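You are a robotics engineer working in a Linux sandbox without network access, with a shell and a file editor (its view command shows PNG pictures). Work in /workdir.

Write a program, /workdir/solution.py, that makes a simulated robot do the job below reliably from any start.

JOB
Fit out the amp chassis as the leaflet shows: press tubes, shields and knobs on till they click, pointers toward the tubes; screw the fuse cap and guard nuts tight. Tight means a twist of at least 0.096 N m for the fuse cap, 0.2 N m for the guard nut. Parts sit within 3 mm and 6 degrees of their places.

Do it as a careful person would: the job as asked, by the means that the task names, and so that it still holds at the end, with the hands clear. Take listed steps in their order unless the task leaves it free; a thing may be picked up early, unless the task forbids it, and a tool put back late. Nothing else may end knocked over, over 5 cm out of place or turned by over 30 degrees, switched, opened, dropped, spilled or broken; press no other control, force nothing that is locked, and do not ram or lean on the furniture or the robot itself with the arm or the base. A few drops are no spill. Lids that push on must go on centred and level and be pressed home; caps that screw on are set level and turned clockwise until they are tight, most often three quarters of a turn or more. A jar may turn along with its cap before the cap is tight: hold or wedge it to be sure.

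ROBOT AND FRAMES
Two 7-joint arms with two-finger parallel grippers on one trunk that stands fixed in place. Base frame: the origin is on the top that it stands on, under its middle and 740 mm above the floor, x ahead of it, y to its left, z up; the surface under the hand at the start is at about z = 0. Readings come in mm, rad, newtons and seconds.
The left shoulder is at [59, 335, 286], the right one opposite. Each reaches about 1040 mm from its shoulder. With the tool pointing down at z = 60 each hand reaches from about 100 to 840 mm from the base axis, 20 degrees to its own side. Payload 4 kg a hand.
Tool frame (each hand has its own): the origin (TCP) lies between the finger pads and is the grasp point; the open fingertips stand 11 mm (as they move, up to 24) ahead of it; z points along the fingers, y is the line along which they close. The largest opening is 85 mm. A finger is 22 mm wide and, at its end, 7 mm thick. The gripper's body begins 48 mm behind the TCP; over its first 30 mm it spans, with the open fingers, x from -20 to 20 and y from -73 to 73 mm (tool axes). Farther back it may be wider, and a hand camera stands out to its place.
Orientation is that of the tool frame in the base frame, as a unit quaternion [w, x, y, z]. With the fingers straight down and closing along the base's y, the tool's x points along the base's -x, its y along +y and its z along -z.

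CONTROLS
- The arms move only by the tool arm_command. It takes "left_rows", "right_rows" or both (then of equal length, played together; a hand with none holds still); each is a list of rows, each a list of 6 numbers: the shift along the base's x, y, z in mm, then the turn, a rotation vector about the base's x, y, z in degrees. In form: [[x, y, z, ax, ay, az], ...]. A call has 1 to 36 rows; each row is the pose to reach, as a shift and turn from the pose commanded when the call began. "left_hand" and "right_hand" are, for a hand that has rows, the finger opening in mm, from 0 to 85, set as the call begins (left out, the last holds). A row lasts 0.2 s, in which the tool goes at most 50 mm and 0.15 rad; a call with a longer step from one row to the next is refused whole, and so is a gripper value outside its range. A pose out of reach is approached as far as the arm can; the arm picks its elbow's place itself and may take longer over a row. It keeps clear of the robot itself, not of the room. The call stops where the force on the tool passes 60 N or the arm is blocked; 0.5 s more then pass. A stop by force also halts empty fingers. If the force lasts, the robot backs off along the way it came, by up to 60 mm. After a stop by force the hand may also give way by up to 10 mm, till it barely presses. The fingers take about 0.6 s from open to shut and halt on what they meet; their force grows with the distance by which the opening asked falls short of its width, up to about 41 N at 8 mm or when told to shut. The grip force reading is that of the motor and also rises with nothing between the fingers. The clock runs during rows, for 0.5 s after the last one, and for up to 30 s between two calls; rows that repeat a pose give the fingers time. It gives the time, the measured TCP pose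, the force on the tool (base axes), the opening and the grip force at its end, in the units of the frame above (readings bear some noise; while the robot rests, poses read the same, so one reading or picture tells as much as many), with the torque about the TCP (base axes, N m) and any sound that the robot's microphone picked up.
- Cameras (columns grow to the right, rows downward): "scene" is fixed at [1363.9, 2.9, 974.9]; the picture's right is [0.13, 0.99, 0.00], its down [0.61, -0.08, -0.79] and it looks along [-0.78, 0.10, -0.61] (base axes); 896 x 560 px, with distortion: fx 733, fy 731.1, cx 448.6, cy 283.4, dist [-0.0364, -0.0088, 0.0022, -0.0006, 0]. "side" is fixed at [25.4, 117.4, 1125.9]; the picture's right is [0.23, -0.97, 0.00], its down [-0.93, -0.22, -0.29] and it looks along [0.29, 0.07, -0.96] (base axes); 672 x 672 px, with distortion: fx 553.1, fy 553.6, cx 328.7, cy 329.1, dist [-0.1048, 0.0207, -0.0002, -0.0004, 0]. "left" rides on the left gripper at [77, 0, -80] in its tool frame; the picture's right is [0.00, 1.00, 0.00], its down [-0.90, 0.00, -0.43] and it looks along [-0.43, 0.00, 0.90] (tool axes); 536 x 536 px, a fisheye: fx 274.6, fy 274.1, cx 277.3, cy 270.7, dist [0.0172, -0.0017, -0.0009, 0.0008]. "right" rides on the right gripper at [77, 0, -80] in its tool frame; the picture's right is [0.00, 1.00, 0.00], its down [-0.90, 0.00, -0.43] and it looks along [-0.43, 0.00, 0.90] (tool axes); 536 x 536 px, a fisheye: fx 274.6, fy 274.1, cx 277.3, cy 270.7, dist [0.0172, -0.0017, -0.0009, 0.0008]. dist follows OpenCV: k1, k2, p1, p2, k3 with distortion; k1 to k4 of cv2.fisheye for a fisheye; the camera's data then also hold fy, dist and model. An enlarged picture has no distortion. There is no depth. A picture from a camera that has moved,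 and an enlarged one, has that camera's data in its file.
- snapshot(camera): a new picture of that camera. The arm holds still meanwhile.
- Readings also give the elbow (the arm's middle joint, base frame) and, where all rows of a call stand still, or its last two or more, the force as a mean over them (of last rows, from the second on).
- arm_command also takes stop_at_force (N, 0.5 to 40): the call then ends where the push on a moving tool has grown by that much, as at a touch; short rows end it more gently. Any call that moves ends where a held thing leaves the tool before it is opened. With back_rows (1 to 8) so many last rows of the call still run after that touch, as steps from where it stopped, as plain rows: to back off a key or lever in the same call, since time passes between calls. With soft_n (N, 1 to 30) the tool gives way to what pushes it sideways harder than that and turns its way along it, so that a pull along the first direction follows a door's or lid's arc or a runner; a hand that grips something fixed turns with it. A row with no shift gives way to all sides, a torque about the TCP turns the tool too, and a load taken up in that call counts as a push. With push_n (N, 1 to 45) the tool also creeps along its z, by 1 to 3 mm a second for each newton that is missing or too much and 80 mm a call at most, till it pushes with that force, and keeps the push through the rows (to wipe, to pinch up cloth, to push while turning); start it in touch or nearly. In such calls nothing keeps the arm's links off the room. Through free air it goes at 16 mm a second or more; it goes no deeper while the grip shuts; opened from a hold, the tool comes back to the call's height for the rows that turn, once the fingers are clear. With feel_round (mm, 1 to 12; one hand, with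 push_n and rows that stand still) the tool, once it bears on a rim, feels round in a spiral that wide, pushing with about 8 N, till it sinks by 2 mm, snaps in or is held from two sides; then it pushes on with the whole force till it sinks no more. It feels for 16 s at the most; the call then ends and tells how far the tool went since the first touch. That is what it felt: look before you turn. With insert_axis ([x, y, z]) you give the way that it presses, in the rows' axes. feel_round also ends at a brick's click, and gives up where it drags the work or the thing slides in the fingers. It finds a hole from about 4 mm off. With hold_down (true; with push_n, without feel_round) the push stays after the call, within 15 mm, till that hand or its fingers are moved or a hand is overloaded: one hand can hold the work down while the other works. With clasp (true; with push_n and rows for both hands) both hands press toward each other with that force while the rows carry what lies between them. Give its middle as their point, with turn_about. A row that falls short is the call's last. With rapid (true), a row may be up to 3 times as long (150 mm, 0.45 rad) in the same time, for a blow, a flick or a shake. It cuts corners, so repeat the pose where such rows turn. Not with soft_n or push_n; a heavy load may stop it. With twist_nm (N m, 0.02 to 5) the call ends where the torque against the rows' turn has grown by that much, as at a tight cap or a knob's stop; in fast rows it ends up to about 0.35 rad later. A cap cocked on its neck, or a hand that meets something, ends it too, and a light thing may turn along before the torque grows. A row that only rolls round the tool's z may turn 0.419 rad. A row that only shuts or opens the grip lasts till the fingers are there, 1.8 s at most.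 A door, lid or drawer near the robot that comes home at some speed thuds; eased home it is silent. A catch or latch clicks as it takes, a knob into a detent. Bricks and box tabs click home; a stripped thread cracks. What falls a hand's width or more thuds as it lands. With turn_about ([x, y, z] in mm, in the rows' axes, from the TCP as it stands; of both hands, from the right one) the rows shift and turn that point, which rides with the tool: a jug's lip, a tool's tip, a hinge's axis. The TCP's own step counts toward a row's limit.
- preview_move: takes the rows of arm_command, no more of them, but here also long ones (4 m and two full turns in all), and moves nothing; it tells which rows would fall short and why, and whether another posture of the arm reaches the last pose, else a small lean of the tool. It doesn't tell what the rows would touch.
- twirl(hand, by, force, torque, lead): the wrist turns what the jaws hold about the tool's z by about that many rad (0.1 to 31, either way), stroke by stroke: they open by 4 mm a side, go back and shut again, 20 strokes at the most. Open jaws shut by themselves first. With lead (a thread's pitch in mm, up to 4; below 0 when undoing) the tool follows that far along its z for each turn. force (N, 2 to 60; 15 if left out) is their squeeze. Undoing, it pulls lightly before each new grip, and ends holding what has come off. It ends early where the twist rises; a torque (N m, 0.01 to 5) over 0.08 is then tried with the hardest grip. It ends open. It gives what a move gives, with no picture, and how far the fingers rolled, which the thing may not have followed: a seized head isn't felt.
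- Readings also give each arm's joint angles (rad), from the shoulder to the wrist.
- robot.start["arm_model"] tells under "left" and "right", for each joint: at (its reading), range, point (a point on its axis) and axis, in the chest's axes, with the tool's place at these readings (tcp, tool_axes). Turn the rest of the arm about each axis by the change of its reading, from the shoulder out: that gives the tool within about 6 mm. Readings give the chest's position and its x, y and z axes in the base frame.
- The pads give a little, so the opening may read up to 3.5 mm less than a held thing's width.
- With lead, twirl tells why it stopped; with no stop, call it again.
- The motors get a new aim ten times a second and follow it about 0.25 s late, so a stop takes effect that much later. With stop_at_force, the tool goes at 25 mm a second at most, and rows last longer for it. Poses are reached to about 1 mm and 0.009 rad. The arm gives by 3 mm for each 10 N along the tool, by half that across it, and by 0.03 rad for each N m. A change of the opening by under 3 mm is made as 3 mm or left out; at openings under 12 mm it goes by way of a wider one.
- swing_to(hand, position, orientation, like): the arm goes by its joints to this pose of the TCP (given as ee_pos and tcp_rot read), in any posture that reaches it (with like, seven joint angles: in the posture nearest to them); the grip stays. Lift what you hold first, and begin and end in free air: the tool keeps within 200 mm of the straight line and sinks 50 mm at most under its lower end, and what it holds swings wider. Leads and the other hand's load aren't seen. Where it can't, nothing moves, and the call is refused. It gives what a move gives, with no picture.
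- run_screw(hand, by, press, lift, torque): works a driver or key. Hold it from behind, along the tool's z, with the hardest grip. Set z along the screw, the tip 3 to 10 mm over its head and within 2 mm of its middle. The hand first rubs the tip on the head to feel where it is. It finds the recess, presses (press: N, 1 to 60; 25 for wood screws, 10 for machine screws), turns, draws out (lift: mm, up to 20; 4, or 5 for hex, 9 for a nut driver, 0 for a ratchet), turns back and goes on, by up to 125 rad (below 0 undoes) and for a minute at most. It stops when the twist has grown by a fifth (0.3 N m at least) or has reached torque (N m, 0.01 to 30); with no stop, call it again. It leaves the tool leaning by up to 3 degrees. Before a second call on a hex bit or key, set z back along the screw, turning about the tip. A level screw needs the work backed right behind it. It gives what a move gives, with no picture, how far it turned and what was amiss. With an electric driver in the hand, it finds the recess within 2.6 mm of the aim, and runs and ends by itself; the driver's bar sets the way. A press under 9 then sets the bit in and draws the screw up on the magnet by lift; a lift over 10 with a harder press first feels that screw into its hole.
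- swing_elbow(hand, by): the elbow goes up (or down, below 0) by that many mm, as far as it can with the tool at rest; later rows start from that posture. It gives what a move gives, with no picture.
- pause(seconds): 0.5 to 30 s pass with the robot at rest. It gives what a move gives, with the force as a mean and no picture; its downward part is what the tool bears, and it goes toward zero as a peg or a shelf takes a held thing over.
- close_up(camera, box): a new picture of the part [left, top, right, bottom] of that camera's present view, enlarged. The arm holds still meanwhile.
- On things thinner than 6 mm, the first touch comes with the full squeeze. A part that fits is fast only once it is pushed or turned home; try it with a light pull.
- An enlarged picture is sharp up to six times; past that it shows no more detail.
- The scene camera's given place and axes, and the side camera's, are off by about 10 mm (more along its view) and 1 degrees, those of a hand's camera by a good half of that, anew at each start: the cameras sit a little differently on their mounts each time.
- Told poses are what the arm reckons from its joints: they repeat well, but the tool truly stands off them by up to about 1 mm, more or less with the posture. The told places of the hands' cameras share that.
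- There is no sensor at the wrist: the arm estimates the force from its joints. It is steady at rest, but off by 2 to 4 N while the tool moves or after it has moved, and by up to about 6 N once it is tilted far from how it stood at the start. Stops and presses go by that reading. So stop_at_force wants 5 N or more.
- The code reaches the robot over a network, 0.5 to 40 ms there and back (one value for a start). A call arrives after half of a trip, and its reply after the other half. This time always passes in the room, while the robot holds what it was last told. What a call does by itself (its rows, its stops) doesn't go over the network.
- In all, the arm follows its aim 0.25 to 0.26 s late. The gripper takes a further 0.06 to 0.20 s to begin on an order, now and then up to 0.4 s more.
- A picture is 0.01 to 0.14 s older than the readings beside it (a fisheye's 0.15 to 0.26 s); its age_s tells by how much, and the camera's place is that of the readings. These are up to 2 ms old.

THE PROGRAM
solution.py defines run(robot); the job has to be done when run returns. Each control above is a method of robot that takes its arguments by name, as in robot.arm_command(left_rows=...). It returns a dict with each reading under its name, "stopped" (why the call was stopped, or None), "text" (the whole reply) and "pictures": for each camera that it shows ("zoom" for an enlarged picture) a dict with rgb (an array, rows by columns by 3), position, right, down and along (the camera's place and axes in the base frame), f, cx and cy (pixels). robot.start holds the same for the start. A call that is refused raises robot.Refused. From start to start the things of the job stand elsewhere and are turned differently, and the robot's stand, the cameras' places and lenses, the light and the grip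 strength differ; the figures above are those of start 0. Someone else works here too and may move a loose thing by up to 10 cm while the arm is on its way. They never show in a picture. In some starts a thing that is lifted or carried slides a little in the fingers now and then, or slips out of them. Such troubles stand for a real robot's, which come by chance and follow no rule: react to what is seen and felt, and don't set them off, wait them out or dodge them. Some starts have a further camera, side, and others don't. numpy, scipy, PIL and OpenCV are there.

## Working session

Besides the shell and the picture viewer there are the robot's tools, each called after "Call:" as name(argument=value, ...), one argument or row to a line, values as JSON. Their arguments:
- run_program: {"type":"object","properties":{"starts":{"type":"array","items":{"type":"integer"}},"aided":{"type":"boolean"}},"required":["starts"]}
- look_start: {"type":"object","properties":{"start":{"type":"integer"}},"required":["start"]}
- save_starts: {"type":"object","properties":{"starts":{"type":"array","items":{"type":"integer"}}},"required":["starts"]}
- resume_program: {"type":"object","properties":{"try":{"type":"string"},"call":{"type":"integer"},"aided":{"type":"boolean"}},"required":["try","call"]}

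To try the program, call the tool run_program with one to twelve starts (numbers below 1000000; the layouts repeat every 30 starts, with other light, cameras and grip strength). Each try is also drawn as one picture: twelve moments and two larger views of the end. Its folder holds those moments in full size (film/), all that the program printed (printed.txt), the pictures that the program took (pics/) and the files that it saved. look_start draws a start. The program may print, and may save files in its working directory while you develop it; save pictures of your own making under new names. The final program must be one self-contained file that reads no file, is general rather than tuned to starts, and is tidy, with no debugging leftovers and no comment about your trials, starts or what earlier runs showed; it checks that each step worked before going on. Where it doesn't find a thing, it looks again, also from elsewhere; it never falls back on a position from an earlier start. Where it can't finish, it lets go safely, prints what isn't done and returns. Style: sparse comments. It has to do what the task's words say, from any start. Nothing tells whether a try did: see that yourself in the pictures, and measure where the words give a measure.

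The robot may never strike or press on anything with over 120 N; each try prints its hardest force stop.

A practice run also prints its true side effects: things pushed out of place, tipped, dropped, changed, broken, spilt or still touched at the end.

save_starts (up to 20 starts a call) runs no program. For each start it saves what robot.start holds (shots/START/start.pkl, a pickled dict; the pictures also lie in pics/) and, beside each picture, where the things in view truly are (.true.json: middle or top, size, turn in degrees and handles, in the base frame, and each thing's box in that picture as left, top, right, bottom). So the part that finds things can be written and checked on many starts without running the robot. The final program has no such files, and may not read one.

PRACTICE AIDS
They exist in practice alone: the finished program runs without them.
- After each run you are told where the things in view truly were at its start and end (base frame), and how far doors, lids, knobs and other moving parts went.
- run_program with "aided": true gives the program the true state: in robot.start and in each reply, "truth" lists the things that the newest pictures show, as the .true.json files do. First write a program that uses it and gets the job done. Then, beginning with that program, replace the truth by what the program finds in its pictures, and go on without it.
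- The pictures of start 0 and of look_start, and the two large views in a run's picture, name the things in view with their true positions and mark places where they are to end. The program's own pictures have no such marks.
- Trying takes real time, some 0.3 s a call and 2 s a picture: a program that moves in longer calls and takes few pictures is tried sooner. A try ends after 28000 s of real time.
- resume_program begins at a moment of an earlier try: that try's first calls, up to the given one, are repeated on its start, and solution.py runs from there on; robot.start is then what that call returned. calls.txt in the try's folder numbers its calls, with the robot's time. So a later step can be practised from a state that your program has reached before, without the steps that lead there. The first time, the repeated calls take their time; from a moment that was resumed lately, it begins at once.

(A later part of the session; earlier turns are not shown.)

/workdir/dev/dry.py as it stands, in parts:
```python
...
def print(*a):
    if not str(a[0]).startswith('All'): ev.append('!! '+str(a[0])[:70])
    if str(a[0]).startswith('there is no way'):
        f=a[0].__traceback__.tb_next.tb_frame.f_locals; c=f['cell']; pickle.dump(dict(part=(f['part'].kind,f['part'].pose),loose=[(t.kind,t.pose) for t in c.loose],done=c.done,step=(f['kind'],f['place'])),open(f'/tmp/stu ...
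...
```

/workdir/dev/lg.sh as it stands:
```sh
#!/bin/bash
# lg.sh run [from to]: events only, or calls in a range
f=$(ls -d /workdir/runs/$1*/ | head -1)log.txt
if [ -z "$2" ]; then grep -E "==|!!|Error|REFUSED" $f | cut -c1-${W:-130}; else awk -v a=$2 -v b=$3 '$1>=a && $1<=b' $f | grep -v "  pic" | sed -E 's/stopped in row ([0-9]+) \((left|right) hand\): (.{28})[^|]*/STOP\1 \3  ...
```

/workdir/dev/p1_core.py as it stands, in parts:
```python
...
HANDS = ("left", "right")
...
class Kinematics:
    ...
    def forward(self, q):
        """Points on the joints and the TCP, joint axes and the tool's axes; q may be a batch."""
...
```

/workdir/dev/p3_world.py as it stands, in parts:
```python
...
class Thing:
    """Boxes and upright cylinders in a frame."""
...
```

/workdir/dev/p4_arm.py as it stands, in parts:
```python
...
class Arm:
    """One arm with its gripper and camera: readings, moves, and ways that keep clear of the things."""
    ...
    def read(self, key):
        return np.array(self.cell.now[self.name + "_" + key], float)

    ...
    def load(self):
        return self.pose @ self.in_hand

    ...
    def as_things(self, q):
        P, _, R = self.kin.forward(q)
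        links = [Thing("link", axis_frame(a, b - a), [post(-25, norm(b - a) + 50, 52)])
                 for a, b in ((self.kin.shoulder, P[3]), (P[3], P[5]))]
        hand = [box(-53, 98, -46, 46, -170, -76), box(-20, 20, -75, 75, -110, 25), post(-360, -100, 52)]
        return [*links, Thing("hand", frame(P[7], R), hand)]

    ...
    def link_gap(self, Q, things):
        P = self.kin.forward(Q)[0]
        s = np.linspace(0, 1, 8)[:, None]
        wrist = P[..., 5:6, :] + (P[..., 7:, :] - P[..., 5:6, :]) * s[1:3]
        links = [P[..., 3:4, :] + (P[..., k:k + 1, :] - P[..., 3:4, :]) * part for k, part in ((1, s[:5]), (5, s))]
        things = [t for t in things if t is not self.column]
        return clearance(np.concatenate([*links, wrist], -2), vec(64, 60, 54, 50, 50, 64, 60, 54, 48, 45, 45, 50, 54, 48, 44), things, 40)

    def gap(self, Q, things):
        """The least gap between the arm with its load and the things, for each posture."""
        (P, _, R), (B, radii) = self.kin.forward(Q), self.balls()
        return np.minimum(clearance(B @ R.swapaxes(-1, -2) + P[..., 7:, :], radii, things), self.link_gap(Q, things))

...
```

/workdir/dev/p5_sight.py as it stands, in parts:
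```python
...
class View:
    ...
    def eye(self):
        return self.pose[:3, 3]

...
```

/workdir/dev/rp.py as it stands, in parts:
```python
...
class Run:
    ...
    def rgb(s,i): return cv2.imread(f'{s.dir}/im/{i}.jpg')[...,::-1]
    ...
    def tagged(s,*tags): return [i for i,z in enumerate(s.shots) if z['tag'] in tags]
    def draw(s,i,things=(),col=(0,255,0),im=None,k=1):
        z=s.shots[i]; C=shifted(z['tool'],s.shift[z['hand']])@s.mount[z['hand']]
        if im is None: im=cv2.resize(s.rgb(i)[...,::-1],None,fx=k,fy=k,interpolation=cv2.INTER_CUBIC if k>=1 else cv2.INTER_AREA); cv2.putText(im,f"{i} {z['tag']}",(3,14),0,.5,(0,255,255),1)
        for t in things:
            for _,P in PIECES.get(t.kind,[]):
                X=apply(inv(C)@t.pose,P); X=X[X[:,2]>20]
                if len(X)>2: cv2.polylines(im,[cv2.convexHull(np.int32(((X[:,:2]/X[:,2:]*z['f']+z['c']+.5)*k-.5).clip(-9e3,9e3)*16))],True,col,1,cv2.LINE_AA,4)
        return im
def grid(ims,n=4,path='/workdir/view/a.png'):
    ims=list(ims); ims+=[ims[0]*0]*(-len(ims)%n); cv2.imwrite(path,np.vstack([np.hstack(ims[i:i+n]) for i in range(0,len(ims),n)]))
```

Call:
run_program(
  starts=[9,1,7],
  aided=true,
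)

```text
start 9: the program ran to its end; ended at 4360 s after 1744 calls; force stops 0; side effects: none; picture: runs/018_start9/film.png
truly, at the start (base frame, mm): amp chassis middle [325.0, -180.0, 66.0], turned -90.0 degrees; tube guard middle [369.0, -594.0, 66.0], turned -1.0 degrees; fuse middle [402.0, -468.0, 24.0], turned -91.0 degrees; rectifier tube middle [392.0, 165.0, 62.0], turned -90.0 degrees; power tube middle [481.0, 216.0, 16.0], turned 90.0 degrees; power tube middle [538.0, 140.0, 16.0], turned 166.0 degrees; guard nut middle [459.0, -417.0, 7.0], turned 165.0 degrees; guard nut middle [498.0, -540.0, 15.0], turned -75.0 degrees; preamp tube middle [325.0, 230.0, 47.0], turned -90.0 degrees; preamp tube middle [467.0, 56.0, 10.0], turned -15.0 degrees; preamp tube middle [266.0, 58.0, 16.0], turned -152.0 degrees; tube shield middle [281.0, 205.0, 24.0], turned -6.0 degrees; tube shield middle [100.0, 160.0, 16.0], turned 121.0 degrees; tube shield middle [147.0, 120.0, 16.0], turned -34.0 degrees; fuse cap middle [414.0, -520.0, 20.0], turned -6.0 degrees; pointer knob middle [277.0, -444.0, 19.0], turned 151.0 degrees
truly, at the end (base frame, mm): amp chassis middle [325.0, -180.0, 66.0], turned -90.0 degrees; tube guard middle [382.0, -119.0, 112.0], turned 90.0 degrees; fuse middle [402.0, -468.0, 24.0], turned -91.0 degrees; rectifier tube middle [383.0, -170.0, 107.0], turned -135.0 degrees; power tube middle [383.0, -118.0, 102.0], turned -97.0 degrees; power tube middle [383.0, -66.0, 102.0], turned 54.0 degrees; guard nut middle [383.0, -240.0, 63.0], turned 154.0 degrees; guard nut middle [383.0, 4.0, 63.0], turned -105.0 degrees; preamp tube middle [325.0, 230.0, 47.0], turned -90.0 degrees; preamp tube middle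 [467.0, 56.0, 10.0], turned -15.0 degrees; preamp tube middle [266.0, 57.0, 16.0], turned -150.0 degrees; tube shield middle [281.0, 205.0, 24.0], turned -6.0 degrees; tube shield middle [100.0, 160.0, 16.0], turned 121.0 degrees; tube shield middle [147.0, 120.0, 16.0], turned -34.0 degrees; fuse cap middle [414.0, -520.0, 20.0], turned -6.0 degrees; pointer knob middle [277.0, -444.0, 19.0], turned 151.0 degrees
Not done: guard nut, preamp tube, preamp tube, preamp tube, shield, shield, shield, fuse, fuse cap, knob, knob, knob 4359.6

start 1: the program ran to its end; ended at 2696 s after 1203 calls; force stops 0; side effects: none; picture: runs/018_start1/film.png
truly, at the start (base frame, mm): amp chassis middle [325.0, -80.0, 66.0], turned -90.0 degrees; tube guard middle [365.0, -482.0, 66.0], turned 0.0 degrees; fuse middle [395.0, -355.0, 24.0], turned -90.0 degrees; rectifier tube middle [392.0, 265.0, 62.0], turned -90.0 degrees; power tube middle [538.0, 304.0, 16.0], turned -33.0 degrees; power tube middle [392.0, 200.0, 57.0], turned -90.0 degrees; guard nut middle [496.0, -363.0, 15.0], turned -104.0 degrees; guard nut middle [515.0, -409.0, 12.0], turned -56.0 degrees; preamp tube middle [325.0, 330.0, 47.0], turned -90.0 degrees; preamp tube middle [421.0, 382.0, 10.0], turned 82.0 degrees; preamp tube middle [269.0, 146.0, 10.0], turned -104.0 degrees; tube shield middle [271.0, 336.0, 24.0], turned -19.0 degrees; tube shield middle [165.0, 271.0, 16.0], turned -19.0 degrees; tube shield middle [180.0, 205.0, 16.0], turned -87.0 degrees; fuse cap middle [444.0, -303.0, 12.0], turned -179.0 degrees; pointer knob middle [239.0, -345.0, 19.0], turned 66.0 degrees
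truly, at the end (base frame, mm): amp chassis middle [325.0, -80.0, 66.0], turned -90.0 degrees; tube guard middle [383.0, -19.0, 112.0], turned 90.0 degrees; fuse middle [253.0, -240.0, 70.0], turned -15.0 degrees; rectifier tube middle [383.0, -70.0, 107.0], turned -105.0 degrees; power tube middle [383.0, 34.0, 102.0], turned 67.0 degrees; power tube middle [383.0, -18.0, 102.0], turned -120.0 degrees; guard nut middle [383.0, 104.0, 63.0], turned -58.0 degrees; guard nut middle [383.0, -140.0, 63.0], turned 40.0 degrees; preamp tube middle [309.0, -35.0, 85.0], turned -150.0 degrees; preamp tube middle [309.0, 25.0, 85.0], turned 135.0 degrees; preamp tube middle [309.0, 85.0, 85.0], turned 30.0 degrees; tube shield middle [309.0, -35.0, 86.0], turned -159.0 degrees; tube shield middle [309.0, 85.0, 86.0], turned -126.0 degrees; tube shield middle [309.0, 25.0, 86.0], turned 164.0 degrees; fuse cap middle [253.0, -240.0, 80.0], turned -8.0 degrees; pointer knob middle [249.0, -160.0, 69.0], turned -89.0 degrees
All parts are fitted. 2696.2

start 7: the program ran to its end; ended at 2587 s after 1170 calls; force stops 1, the hardest at 60 N; side effects: none; picture: runs/018_start7/film.png
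truly, at the start (base frame, mm): amp chassis middle [331.0, 27.0, 66.0], turned -89.0 degrees; tube guard middle [365.0, -382.0, 66.0], turned 0.0 degrees; fuse middle [395.0, -255.0, 24.0], turned -90.0 degrees; rectifier tube middle [399.0, 356.0, 62.0], turned -92.0 degrees; power tube middle [535.0, 430.0, 16.0], turned -172.0 degrees; power tube middle [397.0, 291.0, 57.0], turned -92.0 degrees; guard nut middle [454.0, -288.0, 15.0], turned 165.0 degrees; guard nut middle [520.0, -292.0, 8.0], turned 39.0 degrees; preamp tube middle [334.0, 423.0, 47.0], turned -92.0 degrees; preamp tube middle [374.0, 484.0, 10.0], turned 90.0 degrees; preamp tube middle [330.0, 293.0, 47.0], turned -92.0 degrees; tube shield middle [209.0, 467.0, 16.0], turned 113.0 degrees; tube shield middle [262.0, 360.0, 39.0], turned -92.0 degrees; tube shield middle [229.0, 309.0, 24.0], turned -38.0 degrees; fuse cap middle [481.0, -232.0, 20.0], turned 83.0 degrees; pointer knob middle [262.0, -312.0, 19.0], turned 174.0 degrees
truly, at the end (base frame, mm): amp chassis middle [331.0, 27.0, 66.0], turned -89.0 degrees; tube guard middle [388.0, 90.0, 112.0], turned 91.0 degrees; rectifier tube middle [389.0, 37.0, 107.0], turned -151.0 degrees; power tube middle [388.0, 141.0, 102.0], turned 53.0 degrees; power tube middle [388.0, 89.0, 102.0], turned -121.0 degrees; guard nut middle [387.0, 211.0, 63.0], turned -81.0 degrees; guard nut middle [390.0, -33.0, 63.0], turned -35.0 degrees; preamp tube middle [315.0, 71.0, 85.0], turned 73.0 degrees; preamp tube middle [313.0, 191.0, 85.0], turned -165.0 degrees; preamp tube middle [314.0, 131.0, 85.0], turned 179.0 degrees; tube shield middle [313.0, 191.0, 86.0], turned 163.0 degrees; tube shield middle [315.0, 71.0, 86.0], turned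 104.0 degrees; tube shield middle [314.0, 131.0, 86.0], turned -156.0 degrees; fuse cap middle [261.0, -134.0, 80.0], turned 113.0 degrees; pointer knob middle [257.0, -54.0, 69.0], turned -89.0 degrees; pointer knob middle [179.0, -318.0, 11.0], turned -168.0 degrees
Not done: knob 2587.2
```

```bash
cd /workdir; python3 dev/build.py net2.pkl 8 dev x1.py; W=140 dev/lg.sh 018_start7 | grep -E "!!" | head -20; grep -n "60 N\|passed" runs/018_start7/log.txt | cut -c1-250; W=150 dev/lg.sh 018_start7 | tail -42
```

```text
79150 164014
215 456 !! the guard nut slipped out of the fingers
614 1304 !! the right arm stopped on its way
931 2007 !! swing_to was refused: it found no way there; nothing moved
950 2060 !! swing_to was refused: it found no way there; nothing moved
966 2107 !! swing_to was refused: it found no way there; nothing moved
982 2156 !! swing_to was refused: it found no way there; nothing moved
1001 2205 !! the fingers missed the knob
1017 2252 !! the knob is not where it was
1033 2299 !! swing_to was refused: it found no way there; nothing moved
1051 2355 !! swing_to was refused: it found no way there; nothing moved
1072 2413 !! the fingers missed the knob
1093 2472 !! the fingers missed the knob
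1109 2518 !! swing_to was refused: it found no way there; nothing moved
1129 2575 !! the fingers missed the knob
1133 2587 !! Not done: knob
987:888 1922    arm_c r pick grip [ 336.1 -287.4   46.4] d [ 0.5 -0.5  2.3] F [ 0.9 -0.2  3.8] Mz0.14 w12.4 stopped in row 1 (right hand): the force on the tool passed its limit at 60 N (the readings are from after the stop); the commanded pose is no
991 2178 == pick left slant15 w11.2 open25.2 tilt15 cost4.8 hold [-3.9  0.  35.5]
1001 2205 !! the fingers missed the knob
1001 2205 == install knob (-78, 50)
1011 2230 == closer knob [ 177.4 -315.2   10.6] -> [ 178.  -317.9   10.6] t0.0 s0.59
1011 2230 == pick left slant15 w11.2 open25.2 tilt15 cost4.6 hold [ 3.9  0.  35.5]
1017 2252 !! the knob is not where it was
1017 2252 == install knob (-78, 50)
1027 2277 == closer knob [ 177.7 -315.    10.6] -> [ 178.3 -318.1   10.6] t0.0 s0.61
1027 2277 == pick left slant15 w11.2 open25.2 tilt15 cost1.1 hold [ 3.9  0.  35.5]
1031 2297 REFUSED swing_to swing_to was refused: it found no way there; nothing moved [ 1.1  0.9 -0.5  1.4 -2.6 -0.7 -0.4]
1032 2298 REFUSED swing_to swing_to was refused: it found no way there; nothing moved [ 1.1  0.9 -0.5  1.4 -2.6 -0.7 -0.4]
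1033 2299 REFUSED swing_to swing_to was refused: it found no way there; nothing moved [ 1.1  0.9 -0.5  1.4 -2.6 -0.7 -0.4]
1033 2299 !! swing_to was refused: it found no way there; nothing moved
1033 2299 == install knob (-78, 50)
1042 2322 == closer knob [ 177.6 -315.2   10.6] -> [ 178.1 -318.3   10.6] t0.0 s0.60
1042 2322 == pick left slant15 w11.2 open25.2 tilt15 cost3.8 hold [-3.9  0.  35.5]
1048 2351 REFUSED swing_to swing_to was refused: it found no way there; nothing moved [ 1.4  0.8 -0.   1.4  0.   0.7 -0. ]
1049 2352 REFUSED swing_to swing_to was refused: it found no way there; nothing moved [ 1.4  0.8 -0.   1.4  0.   0.7 -0. ]
1050 2354 REFUSED swing_to swing_to was refused: it found no way there; nothing moved [ 1.4  0.8 -0.   1.4  0.   0.7 -0. ]
1051 2355 REFUSED swing_to swing_to was refused: it found no way there; nothing moved [ 1.4  0.8 -0.   1.4  0.   0.7 -0. ]
1051 2355 !! swing_to was refused: it found no way there; nothing moved
1051 2355 == install knob (-78, 50)
1061 2379 == closer knob [ 177.4 -315.4   10.6] -> [ 178.5 -318.    10.6] t0.0 s0.61
1061 2379 == pick left slant15 w11.2 open25.2 tilt15 cost1.5 hold [-3.9  0.  35.5]
1072 2413 !! the fingers missed the knob
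1072 2413 == install knob (-78, 50)
1082 2438 == closer knob [ 177.8 -315.1   10.6] -> [ 178.4 -318.3   10.6] t0.0 s0.59
1082 2438 == pick left slant15 w11.2 open25.2 tilt15 cost2.7 hold [-3.9  0.  35.5]
1093 2472 !! the fingers missed the knob
1093 2472 == install knob (-78, 50)
1103 2496 == closer knob [ 177.5 -315.3   10.6] -> [ 178.3 -318.    10.6] t0.0 s0.63
1103 2496 == pick left slant0 w11.2 open25.2 tilt0 cost1.5 hold [ 0.  0. 36.]
1106 2513 REFUSED swing_to swing_to was refused: it found no way there; nothing moved [ 1.1  1.1 -0.8  0.9 -2.4 -1.4 -0.3]
1107 2516 REFUSED swing_to swing_to was refused: it found no way there; nothing moved [ 1.1  1.1 -0.8  0.9 -2.4 -1.4 -0.3]
1108 2517 REFUSED swing_to swing_to was refused: it found no way there; nothing moved [ 1.1  1.1 -0.8  0.9 -2.4 -1.4 -0.3]
1109 2518 REFUSED swing_to swing_to was refused: it found no way there; nothing moved [ 1.1  1.1 -0.8  0.9 -2.4 -1.4 -0.3]
1109 2518 !! swing_to was refused: it found no way there; nothing moved
1109 2518 == install knob (-78, 50)
1118 2541 == closer knob [ 177.7 -315.1   10.6] -> [ 178.1 -318.1   10.6] t0.0 s0.62
1118 2541 == pick left slant15 w11.2 open25.2 tilt15 cost6.2 hold [-3.9  0.  35.5]
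1129 2575 !! the fingers missed the knob
1133 2587 !! Not done: knob
```

Call:
run_program(
  starts=[9,1,7],
  aided=true,
)

```text
start 9: the program ran to its end; ended at 1012 s after 407 calls; force stops 0; side effects: none; picture: runs/019_start9/film.png
truly, at the start (base frame, mm): amp chassis middle [325.0, -180.0, 66.0], turned -90.0 degrees; tube guard middle [369.0, -594.0, 66.0], turned -1.0 degrees; fuse middle [402.0, -468.0, 24.0], turned -91.0 degrees; rectifier tube middle [392.0, 165.0, 62.0], turned -90.0 degrees; power tube middle [481.0, 216.0, 16.0], turned 90.0 degrees; power tube middle [538.0, 140.0, 16.0], turned 166.0 degrees; guard nut middle [459.0, -417.0, 7.0], turned 165.0 degrees; guard nut middle [498.0, -540.0, 15.0], turned -75.0 degrees; preamp tube middle [325.0, 230.0, 47.0], turned -90.0 degrees; preamp tube middle [467.0, 56.0, 10.0], turned -15.0 degrees; preamp tube middle [266.0, 58.0, 16.0], turned -152.0 degrees; tube shield middle [281.0, 205.0, 24.0], turned -6.0 degrees; tube shield middle [100.0, 160.0, 16.0], turned 121.0 degrees; tube shield middle [147.0, 120.0, 16.0], turned -34.0 degrees; fuse cap middle [414.0, -520.0, 20.0], turned -6.0 degrees; pointer knob middle [277.0, -444.0, 19.0], turned 151.0 degrees
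truly, at the end (base frame, mm): amp chassis middle [325.0, -180.0, 66.0], turned -90.0 degrees; tube guard middle [384.0, -117.0, 112.0], turned 90.0 degrees; fuse middle [402.0, -468.0, 24.0], turned -91.0 degrees; rectifier tube middle [392.0, 165.0, 62.0], turned -90.0 degrees; power tube middle [481.0, 216.0, 16.0], turned 90.0 degrees; power tube middle [538.0, 140.0, 16.0], turned 166.0 degrees; guard nut middle [459.0, -417.0, 7.0], turned 165.0 degrees; guard nut middle [383.0, -240.0, 63.0], turned 178.0 degrees; preamp tube middle [325.0, 230.0, 47.0], turned -90.0 degrees; preamp tube middle [467.0, 56.0, 10.0], turned -15.0 degrees; preamp tube middle [266.0, 57.0, 16.0], turned -150.0 degrees; tube shield middle [281.0, 205.0, 24.0], turned -6.0 degrees; tube shield middle [100.0, 160.0, 16.0], turned 121.0 degrees; tube shield middle [147.0, 120.0, 16.0], turned -34.0 degrees; fuse cap middle [414.0, -520.0, 20.0], turned -6.0 degrees; pointer knob middle [277.0, -444.0, 19.0], turned 151.0 degrees

start 1: the program ran to its end; ended at 1054 s after 406 calls; force stops 0; side effects: none; picture: runs/019_start1/film.png
truly, at the start (base frame, mm): amp chassis middle [325.0, -80.0, 66.0], turned -90.0 degrees; tube guard middle [365.0, -482.0, 66.0], turned 0.0 degrees; fuse middle [395.0, -355.0, 24.0], turned -90.0 degrees; rectifier tube middle [392.0, 265.0, 62.0], turned -90.0 degrees; power tube middle [538.0, 304.0, 16.0], turned -33.0 degrees; power tube middle [392.0, 200.0, 57.0], turned -90.0 degrees; guard nut middle [496.0, -363.0, 15.0], turned -104.0 degrees; guard nut middle [515.0, -409.0, 12.0], turned -56.0 degrees; preamp tube middle [325.0, 330.0, 47.0], turned -90.0 degrees; preamp tube middle [421.0, 382.0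, 10.0], turned 82.0 degrees; preamp tube middle [269.0, 146.0, 10.0], turned -104.0 degrees; tube shield middle [271.0, 336.0, 24.0], turned -19.0 degrees; tube shield middle [165.0, 271.0, 16.0], turned -19.0 degrees; tube shield middle [180.0, 205.0, 16.0], turned -87.0 degrees; fuse cap middle [444.0, -303.0, 12.0], turned -179.0 degrees; pointer knob middle [239.0, -345.0, 19.0], turned 66.0 degrees
truly, at the end (base frame, mm): amp chassis middle [325.0, -80.0, 66.0], turned -90.0 degrees; tube guard middle [383.0, -18.0, 112.0], turned 90.0 degrees; fuse middle [395.0, -355.0, 24.0], turned -90.0 degrees; rectifier tube middle [392.0, 265.0, 62.0], turned -90.0 degrees; power tube middle [538.0, 304.0, 16.0], turned -33.0 degrees; power tube middle [392.0, 200.0, 57.0], turned -90.0 degrees; guard nut middle [383.0, -140.0, 63.0], turned 126.0 degrees; guard nut middle [515.0, -409.0, 12.0], turned -56.0 degrees; preamp tube middle [325.0, 330.0, 47.0], turned -90.0 degrees; preamp tube middle [421.0, 382.0, 10.0], turned 82.0 degrees; preamp tube middle [269.0, 146.0, 10.0], turned -104.0 degrees; tube shield middle [271.0, 336.0, 24.0], turned -19.0 degrees; tube shield middle [165.0, 271.0, 16.0], turned -19.0 degrees; tube shield middle [180.0, 205.0, 16.0], turned -87.0 degrees; fuse cap middle [444.0, -303.0, 12.0], turned -179.0 degrees; pointer knob middle [239.0, -345.0, 19.0], turned 66.0 degrees

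start 7: the program ran to its end; ended at 1068 s after 409 calls; force stops 0; side effects: none; picture: runs/019_start7/film.png
truly, at the start (base frame, mm): amp chassis middle [331.0, 27.0, 66.0], turned -89.0 degrees; tube guard middle [365.0, -382.0, 66.0], turned 0.0 degrees; fuse middle [395.0, -255.0, 24.0], turned -90.0 degrees; rectifier tube middle [399.0, 356.0, 62.0], turned -92.0 degrees; power tube middle [535.0, 430.0, 16.0], turned -172.0 degrees; power tube middle [397.0, 291.0, 57.0], turned -92.0 degrees; guard nut middle [454.0, -288.0, 15.0], turned 165.0 degrees; guard nut middle [520.0, -292.0, 8.0], turned 39.0 degrees; preamp tube middle [334.0, 423.0, 47.0], turned -92.0 degrees; preamp tube middle [374.0, 484.0, 10.0], turned 90.0 degrees; preamp tube middle [330.0, 293.0, 47.0], turned -92.0 degrees; tube shield middle [209.0, 467.0, 16.0], turned 113.0 degrees; tube shield middle [262.0, 360.0, 39.0], turned -92.0 degrees; tube shield middle [229.0, 309.0, 24.0], turned -38.0 degrees; fuse cap middle [481.0, -232.0, 20.0], turned 83.0 degrees; pointer knob middle [262.0, -312.0, 19.0], turned 174.0 degrees
truly, at the end (base frame, mm): amp chassis middle [331.0, 27.0, 66.0], turned -89.0 degrees; tube guard middle [388.0, 89.0, 112.0], turned 90.0 degrees; fuse middle [395.0, -255.0, 24.0], turned -90.0 degrees; rectifier tube middle [399.0, 356.0, 62.0], turned -92.0 degrees; power tube middle [535.0, 430.0, 16.0], turned -172.0 degrees; power tube middle [397.0, 291.0, 57.0], turned -92.0 degrees; guard nut middle [390.0, -33.0, 63.0], turned 123.0 degrees; guard nut middle [520.0, -292.0, 8.0], turned 39.0 degrees; preamp tube middle [334.0, 423.0, 47.0], turned -92.0 degrees; preamp tube middle [374.0, 484.0, 10.0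], turned 90.0 degrees; preamp tube middle [330.0, 293.0, 47.0], turned -92.0 degrees; tube shield middle [209.0, 467.0, 16.0], turned 113.0 degrees; tube shield middle [262.0, 360.0, 39.0], turned -92.0 degrees; tube shield middle [229.0, 309.0, 24.0], turned -38.0 degrees; fuse cap middle [481.0, -232.0, 20.0], turned 83.0 degrees; pointer knob middle [262.0, -312.0, 19.0], turned 174.0 degrees
```

```bash
cd /workdir; for s in 9 1 7; do grep " X " runs/019_start$s/log.txt | tail -15 | cut -d' ' -f4- ; done; grep -A1 PROBE runs/019_start9/log.txt | grep -v "^--" | cut -d' ' -f4- | cut -c1-330 | head -24
```

```text
run 34 2111.0 (64.0, -69.0) -0.09 20
run 35 2167.0 (63.0, -125.0) 0.13 20
run 36 2179.0 (63.0, -137.0) 0.19 20
A 87 15 8 {} -95.0 -134/-134 M0.29 @30 w24.9 -141/-141 M0.22 @30 w24.9 -143/-143 M0.32 @30 w24.9
B 87 0 8 {} -122.0 -144/-144 M0.44 @30 w24.9 -153/-153 M0.16 @30 w24.9 -159/-159 M0.38 @30 w24.9
C 87 0 2 {} -142.0 -162/-162 M0.53 @30 w24.9 -165/-165 M0.45 @30 w24.9 -167/-167 M0.38 @30 w24.9
D 85.7 0 8 {} -165.0 -166/-166 M0.38 @30 w24.9 -167/-167 M0.46 @30 w24.9 -168/-168 M0.42 @30 w24.3
E 85.7 0 2 {} -165.0 -167/-167 M0.45 @30 w24.9 -169/-169 M0.40 @30 w24.3 -171/-171 M0.33 @30 w24.3
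F 85.7 0 1 {} -169.0 -173/-173 M0.30 @30 w24.9 -176/-176 M0.32 @30 w24.9 -180/-180 M0.35 @30 w24.9
G 88.5 0 8 {} -179.0 -179/-179 M0.09 @30 w24.9 -179/-179 M0.26 @30 w24.9 -179/-179 M0.27 @30 w24.9
T 85.7 0 2 {'twist_nm': 0.2} -179.0 -178/-178 M-0.19 @-29 w24.3 -178/-178 M-0.22 @-29 w24.3
T 85.7 0 2 {'twist_nm': 0.3} -178.0 -178/-177 M-0.16 @-28 w24.9 -178/-177 M-0.06 @-27 w24.9
T 85.7 0 2 {'twist_nm': 0.4} -177.0 -177/-177 M-0.21 @-28 w24.9 -177/-177 M-0.15 @-28 w24.9
T 85.7 0 2 {'twist_nm': 0.5} -176.0 -176/-176 M-0.07 @-27 w24.9 -176/-176 M-0.12 @-28 w24.9
T 85.7 0 2 {'twist_nm': 0.7} -176.0 -179/-179 M0.19 @30 w24.9 178/178 M0.31 @30 w24.9
run 34 2109.0 (64.0, -143.0) 0.02 20
run 35 2165.0 (64.0, 161.0) -0.12 20
run 36 2177.0 (63.0, 149.0) 0.27 20
A 87 15 8 {} 177.0 154/154 M0.16 @30 w25.0 152/152 M0.33 @30 w25.0 151/151 M0.40 @30 w25.0
B 87 0 8 {} -164.0 151/151 M0.41 @30 w25.0 150/150 M0.35 @30 w25.0 149/149 M0.30 @30 w25.0
C 87 0 2 {} 177.0 151/151 M0.37 @30 w25.0 150/150 M0.38 @30 w25.0 148/148 M0.46 @30 w25.0
D 85.7 0 8 {} 176.0 151/151 M0.37 @30 w25.0 149/149 M0.32 @30 w25.0 146/146 M0.38 @30 w24.3
E 85.7 0 2 {} 172.0 151/151 M0.43 @30 w25.0 146/146 M0.25 @30 w24.3 136/136 M0.22 @30 w25.0
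F 85.7 0 1 {} 137.0 133/133 M0.31 @30 w25.0 131/131 M0.21 @30 w25.0 128/128 M0.42 @30 w25.0
G 88.5 0 8 {} 129.0 129/129 M0.19 @30 w25.0 128/128 M0.31 @30 w25.0 128/128 M0.31 @30 w25.0
T 85.7 0 2 {'twist_nm': 0.2} 129.0 129/129 M-0.24 @-21 w24.3 129/129 M-0.27 @-30 w25.0
T 85.7 0 2 {'twist_nm': 0.3} 130.0 130/130 M-0.04 @-17 w25.0 129/129 M-0.13 @-16 w25.0
T 85.7 0 2 {'twist_nm': 0.4} 130.0 130/130 M-0.16 @-21 w24.3 129/129 M0.22 @30 w25.0
T 85.7 0 2 {'twist_nm': 0.5} 129.0 128/128 M0.02 @5 w25.0 127/127 M0.40 @30 w25.0
T 85.7 0 2 {'twist_nm': 0.7} 128.0 127/127 M0.29 @30 w25.0 126/126 M0.32 @30 w25.0
run 34 2106.0 (64.0, -147.0) 0.17 20
run 35 2165.0 (64.0, 154.0) 0.33 20
run 36 2176.0 (63.0, 143.0) 0.39 20
A 87 15 8 {} 177.0 148/148 M0.16 @30 w24.5 146/146 M0.17 @30 w24.5 145/145 M0.29 @30 w24.5
B 87 0 8 {} 179.0 146/146 M0.15 @30 w24.5 145/145 M0.28 @30 w24.5 144/144 M0.21 @30 w24.8
C 87 0 2 {} 178.0 147/147 M0.36 @30 w24.5 145/145 M0.34 @30 w24.5 143/143 M0.32 @30 w24.8
D 85.7 0 8 {} 177.0 146/146 M0.39 @30 w24.5 143/143 M0.22 @30 w24.8 141/141 M0.20 @30 w24.8
E 85.7 0 2 {} 174.0 147/147 M0.32 @30 w24.5 143/143 M0.16 @30 w24.8 142/142 M0.24 @30 w24.8
F 85.7 0 1 {} 175.0 143/143 M0.23 @30 w24.8 129/129 M0.44 @30 w24.8 127/127 M0.26 @30 w24.8
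G 88.5 0 8 {} 127.0 127/127 M0.20 @30 w24.8 127/127 M0.22 @30 w24.8 126/126 M0.49 @30 w24.8
T 85.7 0 2 {'twist_nm': 0.2} 127.0 127/127 M-0.14 @-29 w24.8 127/127 M-0.31 @-30 w24.8
T 85.7 0 2 {'twist_nm': 0.3} 128.0 128/128 M-0.23 @-26 w24.8 128/128 M-0.33 @-19 w24.5
T 85.7 0 2 {'twist_nm': 0.4} 129.0 129/129 M-0.05 @-18 w24.8 127/127 M0.31 @30 w24.8
T 85.7 0 2 {'twist_nm': 0.5} 128.0 127/127 M0.33 @30 w24.8 125/125 M0.25 @30 w24.5
T 85.7 0 2 {'twist_nm': 0.7} 126.0 124/124 M0.11 @30 w24.5 123/123 M0.16 @30 w24.5
right (260, 0, 200) 0 right hand would fall short: row 35, 36 (row 35: the arm would meet the robot's body; short by 8.0 mm and 0.0 rad; no clear posture reaches the last pose from here; it does with the tool turned by [-0.192, 0.192, 0.0] rad about the base axes) 
MINE [(21, 38, 40), (23, 26, 40), (25, 14, 40), (27, 2, 40)]
right (260, 0, 200) 90 every row is in reach 
MINE [(27, 37, 40), (29, 25, 37), (31, 13, 25), (33, 1, 13)]
right (260, 0, 200) 180 every row is in reach 
MINE [(29, 36, 37), (31, 24, 25), (33, 12, 13)]
right (260, 0, 200) 270 every row is in reach 
MINE [(27, 37, 40), (29, 25, 38), (31, 13, 26), (33, 1, 14)]
right (260, 0, 60) 0 right hand would fall short: row 29, 30, 31, 32, 33, 34, 35, 36 (row 29: the arm would meet the robot's body; short by 8.0 mm and 0.0 rad; no clear posture reaches the last pose from here) 
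MINE [(14, 36, 40), (16, 25, 40), (18, 13, 40), (20, 3, 40)]
right (260, 0, 60) 90 right hand would fall short: row 31, 32, 33, 34, 35, 36 (row 31: the arm would meet the robot's body; short by 5.0 mm and 0.0 rad; no clear posture reaches the last pose from here) 
MINE [(20, 34, 40), (22, 22, 40), (24, 10, 40)]
right (260, 0, 60) 180 right hand would fall short: row 35, 36 (row 35: the arm would meet the robot's body; short by 6.0 mm and 0.0 rad; no clear posture reaches the last pose from here) 
MINE [(22, 36, 40), (24, 25, 40), (26, 15, 40), (28, 7, 40), (30, 4, 32), (32, 4, 20)]
right (260, 0, 60) 270 right hand would fall short: row 31, 32, 33, 34, 35, 36 (row 31: the arm would meet the robot's body; short by 5.0 mm and 0.0 rad; no clear posture reaches the last pose from here) 
MINE [(20, 34, 40), (22, 22, 40), (24, 10, 40)]
right (230, 250, 60) 0 right hand would fall short: row 10, 11, 12, 13, 14, 15, 16, 17, 18, 19, 20, 21, 22, 23, 24, 25, 26, 27, 28, 29, 30, 31, 32, 33, 34, 35, 36 (row 10: the arm would meet the robot's body; short by 5.0 mm and 0.0 rad; no clear posture reaches the last pose from here) 
MINE [(1, 39, 40), (3, 27, 40), (5, 15, 40), (7, 3, 40)]
right (230, 250, 60) 90 right hand would fall short: row 14, 15, 16, 17, 18, 19, 20, 21, 22, 23, 24, 25, 26, 27, 28, 29, 30, 31, 32, 33, 34, 35, 36 (row 14: the arm would meet the robot's body; short by 8.0 mm and 0.0 rad; no clear posture reaches the last pose from here) 
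MINE [(1, 60, 33), (3, 60, 27), (5, 51, 21), (7, 39, 15), (9, 27, 9), (11, 15, 3)]
right (230, 250, 60) 180 right hand would fall short: row 15, 16, 17, 18, 19, 20, 21, 22, 23, 24, 25, 26, 27, 28, 29, 30, 31, 32, 33, 34, 35, 36 (row 15: the arm would meet the robot's body; short by 7.0 mm and 0.0 rad; no clear posture reaches the last pose from here) 
MINE [(7, 39, 40), (9, 28, 29), (11, 18, 17), (13, 9, 5)]
right (230, 250, 60) 270 right hand would fall short: row 14, 15, 16, 17, 18, 19, 20, 21, 22, 23, 24, 25, 26, 27, 28, 29, 30, 31, 32, 33, 34, 35, 36 (row 14: the arm would meet the robot's body; short by 8.0 mm and 0.0 rad; no clear posture reaches the last pose from here) 
MINE [(5, 36, 40), (7, 25, 40), (9, 14, 29), (11, 4, 17)]
```

```bash
cd /workdir
W=170 dev/lg.sh 018_start7 1066 1072; W=220 dev/lg.sh 018_start7 880 893;  W=150 dev/lg.sh 018_start7 | awk '$1>870 && $1<935'
```

```text
1066 2403 swing l [480.3 888.8 804.4] d [ 0. 0.5 -0.4] F [ 1. 0.7 -0.7] Mz-0.16 w24.8 
1067 2406 swing l pick [551.6 -19.4 771.7] d [ 0.3 -0.5 -0.4] F [-1.2 0.7 -0.3] Mz-0.09 w24.8 
1068 2409 swing l pick [ 173.3 -295. 92.9] d [-0.4 -0.4 -0.4] F [-0.1 0.2 1.1] Mz-0.20 w24.8 
1070 2410 l install pick [ 173.6 -295. 90.8] d [-0.8 3.4 12. ] F [-0.2 0.2 2.7] Mz-0.19 w24.8 
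1071 2411 l install pick [ 173.6 -295. 91.2] d [-3.1 14.8 55.9] F [-0.3 0.2 2.7] Mz-0.19 w24.8 
1072 2413 l pick let_go [ 171.1 -279.5 148.2] d [ 0.7 0.2 -0.9] F [ 0.1 -1.1 -0.1] Mz-0.19 w24.8 
1072 2413 !! the fingers missed the knob
1072 2413 == install knob (-78, 50)
881 1912 swing r inspect look [ 345.9 -289.1 129.5] d [-0.3 0.1 -0.7] F [ 0.2 -1.2 -1.8] Mz-0.05 w32.8 
882 1912 == closer knob [ 336.1 -287.1 18.6] -> [ 338.5 -287.7 18.6] t0.0 s0.59
882 1912 == pick right slant0 w11.2 open25.2 tilt0 cost1.4 hold [ 0. 0. 36.]
883 1914 r pick grip [ 346. -288.9 129.7] d [-0.2 0.3 -0.5] F [ 0.2 -1.4 -1.8] Mz-0.04 w24.8 
884 1916 swing r install pick [ 335.7 -286.4 104.1] d [0.1 0.6 0. ] F [ 1.2 -1. -1.1] Mz0.18 w24.8 
886 1917 r install pick [ 335.2 -287.3 88.8] d [-0.4 -0.4 -0.3] F [ 1.4 -0.2 -0.5] Mz0.03 w24.8 
887 1920 r install pick [ 335.4 -287.4 43.8] d [-0.2 -0.5 -0.3] F [ 1.4 -1.1 -1.2] Mz0.06 w24.8 
888 1922 r pick grip [ 336.1 -287.4 46.4] d [ 0.5 -0.5 2.3] F [ 0.9 -0.2 3.8] Mz0.14 w12.4 STOP1 the force on the tool passed 
889 1925 r install pick [ 336.8 -286.8 115. ] d [ 0.7 0.6 -1.4] F [ 1.4 -1.1 -1.6] Mz0.18 w12.4 | [ 339.1 -287.5 87.2] t0.2 
890 1927 swing r insert bring [ 337.4 -288.1 246.1] d [ 0.1 -0.2 0.4] F [ 0.7 -0.5 -2. ] Mz0.13 w12.4 | [ 339.7 -288.7 218.3] t0.2 
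891 1930 swing r insert bring [253.2 11.1 183.9] d [-0.1 0.4 -0.4] F [ 1.9 -1.5 -2.4] Mz0.05 w12.4 | [255.5 11.2 156.1] t0.3 
892 1932 swing r insert bring [253.4 10.6 123.6] d [ 0.1 -0.1 -0.7] F [ 0.6 -0.8 -1.6] Mz0.08 w12.4 | [255.8 10.7 95.8] t0.2 
873 1890 == install knob (-78, -15)
882 1912 == closer knob [ 336.1 -287.1   18.6] -> [ 338.5 -287.7   18.6] t0.0 s0.59
882 1912 == pick right slant0 w11.2 open25.2 tilt0 cost1.4 hold [ 0.  0. 36.]
905 1947 == top knob
917 1962 == install knob (-78, 50)
923 1975 == closer knob [ 177.7 -314.3   10.6] -> [ 178.4 -317.3   10.6] t0.0 s0.56
923 1975 == pick left slant0 w11.2 open25.2 tilt0 cost2.7 hold [ 0.  0. 36.]
929 2004 REFUSED swing_to swing_to was refused: it found no way there; nothing moved [ 1.1  1.1 -0.8  0.9 -2.4 -1.4 -0.3]
930 2006 REFUSED swing_to swing_to was refused: it found no way there; nothing moved [ 1.1  1.1 -0.8  0.9 -2.4 -1.4 -0.3]
931 2007 REFUSED swing_to swing_to was refused: it found no way there; nothing moved [ 1.1  1.1 -0.8  0.9 -2.4 -1.4 -0.3]
931 2007 !! swing_to was refused: it found no way there; nothing moved
931 2007 == install knob (-78, 50)
```

```bash
cd /workdir; W=130 dev/lg.sh 017_start5 | awk '$1>810 && $1<1075' | grep -v "== install" | head -30; cat > /tmp/a.py <<'E'
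exec(open('/workdir/dev/rp.py').read())
R=Run('017_start5'); ims=[]
for i,z in enumerate(R.shots):
    if 822<=z['call']<=1075 and z['tag'] in('inspect','pick'):
        T=[Thing(k,T) for k,T,_ in R.shots[i+1]['loose'] if k=='knob']
        im=R.draw(i,T,k=480/len(R.rgb(i))); ims.append(im[120:360,120:360]); cv2.putText(ims[-1],str(z['call']),(3,14),0,.5,(0,255,255),1)
grid(ims[:24],6)
print([(t['centre'],t['tilt'],t['yaw']) for t in R.shots[-1]['truth'] if 'knob' in t['name']])
R=Run('018_start7')
class C: pass
for i in R.tagged('pick')[-4:]:
    z=R.shots[i]; cell=C(); cell.now=pickle.load(open('/workdir/shots/7/start.pkl','rb')); cell.arms=[Arm(cell,h) for h in HANDS]; a,b=cell.arms
    q=z['arms'][0][2]; print(z['call'],z['arms'][0][0][:3,3],q,[(t.kind,a.gap(q[None],[t])[0].round(),a.link_gap(q[None],[t])[0].round()) for t in b.as_things(z['arms'][1][2])+[b.column,Thing('trunk',np.eye(4))]])
print(b.parked,b.kin.forward(b.parked)[0],a.kin.forward(q)[0])
E
python3 /tmp/a.py
```

```text
822 1770 !! the knob slipped out of the fingers
934 2052 == closer knob [ 355.5 -244.9   18.6] -> [ 357.7 -242.8   18.6] t0.0 s0.58
934 2052 == pick right slant0 w11.2 open25.2 tilt0 cost1.5 hold [ 0.  0. 36.]
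944 2072 !! the fingers missed the knob
951 2086 == closer knob [ 176.3 -231.4   10.6] -> [ 174.2 -234.6   10.6] t0.0 s0.54
951 2086 == pick left slant0 w11.2 open25.2 tilt0 cost2.1 hold [ 0.  0. 36.]
985 2159 == closer knob [ 354.9 -244.1   18.6] -> [ 357.4 -242.3   18.6] t0.0 s0.56
985 2159 == pick right slant0 w11.2 open25.2 tilt0 cost2.3 hold [ 0.  0. 36.]
992 2172 !! the fingers missed the knob
1000 2192 == closer knob [ 355.2 -244.3   18.6] -> [ 357.2 -242.6   18.6] t0.0 s0.44
1000 2192 == pick right slant0 w11.2 open25.2 tilt0 cost1.6 hold [ 0.  0. 36.]
1008 2211 !! the fingers missed the knob
1016 2230 == closer knob [ 354.9 -244.5   18.6] -> [ 357.1 -242.5   18.6] t0.0 s0.47
1016 2230 == pick right slant0 w11.2 open25.2 tilt0 cost1.6 hold [ 0.  0. 36.]
1023 2244 !! the fingers missed the knob
1029 2253 == closer knob [ 354.7 -244.3   18.6] -> [ 357.9 -242.5   18.6] t0.0 s0.52
1029 2253 == pick right slant0 w11.2 open25.2 tilt0 cost0.5 hold [ 0.  0. 36.]
1036 2271 !! the fingers missed the knob
1042 2281 == closer knob [ 355.2 -243.8   18.6] -> [ 357.7 -242.5   18.6] t0.0 s0.50
1042 2281 == pick left slant0 w32 open46 tilt0 cost1.3 hold [ 0.  -3.  33.1]
[([195.0, -210.0, 10.0], 125, -139.0)]
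1017 [ 172.9 -294.6   93.7] [ 1.1  0.9 -0.5  1.4 -2.6 -0.8 -0.4] [('link', np.float64(25.0), np.float64(40.0)), ('link', np.float64(25.0), np.float64(40.0)), ('hand', np.float64(25.0), np.float64(40.0)), ('column', np.float64(-5.0), np.float64(31.0)), ('trunk', np.float64(25.0), np.float64(40.0))]
1069 [ 173.3 -295.    92.9] [ 1.4  0.8 -0.   1.4  0.   0.7 -0. ] [('link', np.float64(15.0), np.float64(40.0)), ('link', np.float64(25.0), np.float64(40.0)), ('hand', np.float64(25.0), np.float64(40.0)), ('column', np.float64(-6.0), np.float64(31.0)), ('trunk', np.float64(25.0), np.float64(40.0))]
1090 [ 173.6 -295.    93.5] [ 1.4  0.8 -0.   1.4  0.   0.7 -0. ] [('link', np.float64(15.0), np.float64(40.0)), ('link', np.float64(25.0), np.float64(40.0)), ('hand', np.float64(25.0), np.float64(40.0)), ('column', np.float64(-5.0), np.float64(32.0)), ('trunk', np.float64(25.0), np.float64(40.0))]
1126 [ 173.5 -294.7   93.1] [ 1.4  0.8 -0.   1.4  0.   0.7 -0. ] [('link', np.float64(16.0), np.float64(40.0)), ('link', np.float64(25.0), np.float64(40.0)), ('hand', np.float64(25.0), np.float64(40.0)), ('column', np.float64(-5.0), np.float64(32.0)), ('trunk', np.float64(25.0), np.float64(40.0))]
[-2.2  0.3 -1.1  1.4  0.2  1.6  2.7] [[  60.  -330.1  157.5]
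 [  55.7 -326.9  285.8]
 [  18.7 -366.1  489.3]
 [  -7.6 -406.3  694.2]
 [  86.6 -591.9  706.7]
 [ 131.9 -687.6  712.4]
 [ 132.1 -687.4  544.9]
 [ 132.  -687.4  402.9]] [[  60.   329.9  157.5]
 [  65.3  330.9  285.8]
 [  99.   183.7  432.5]
 [ 120.1   34.3  579.3]
 [ 143.3 -131.3  454.8]
 [ 158.  -215.   391.5]
 [ 166.4 -257.8  229.9]
 [ 173.7 -294.2   92.7]]
```

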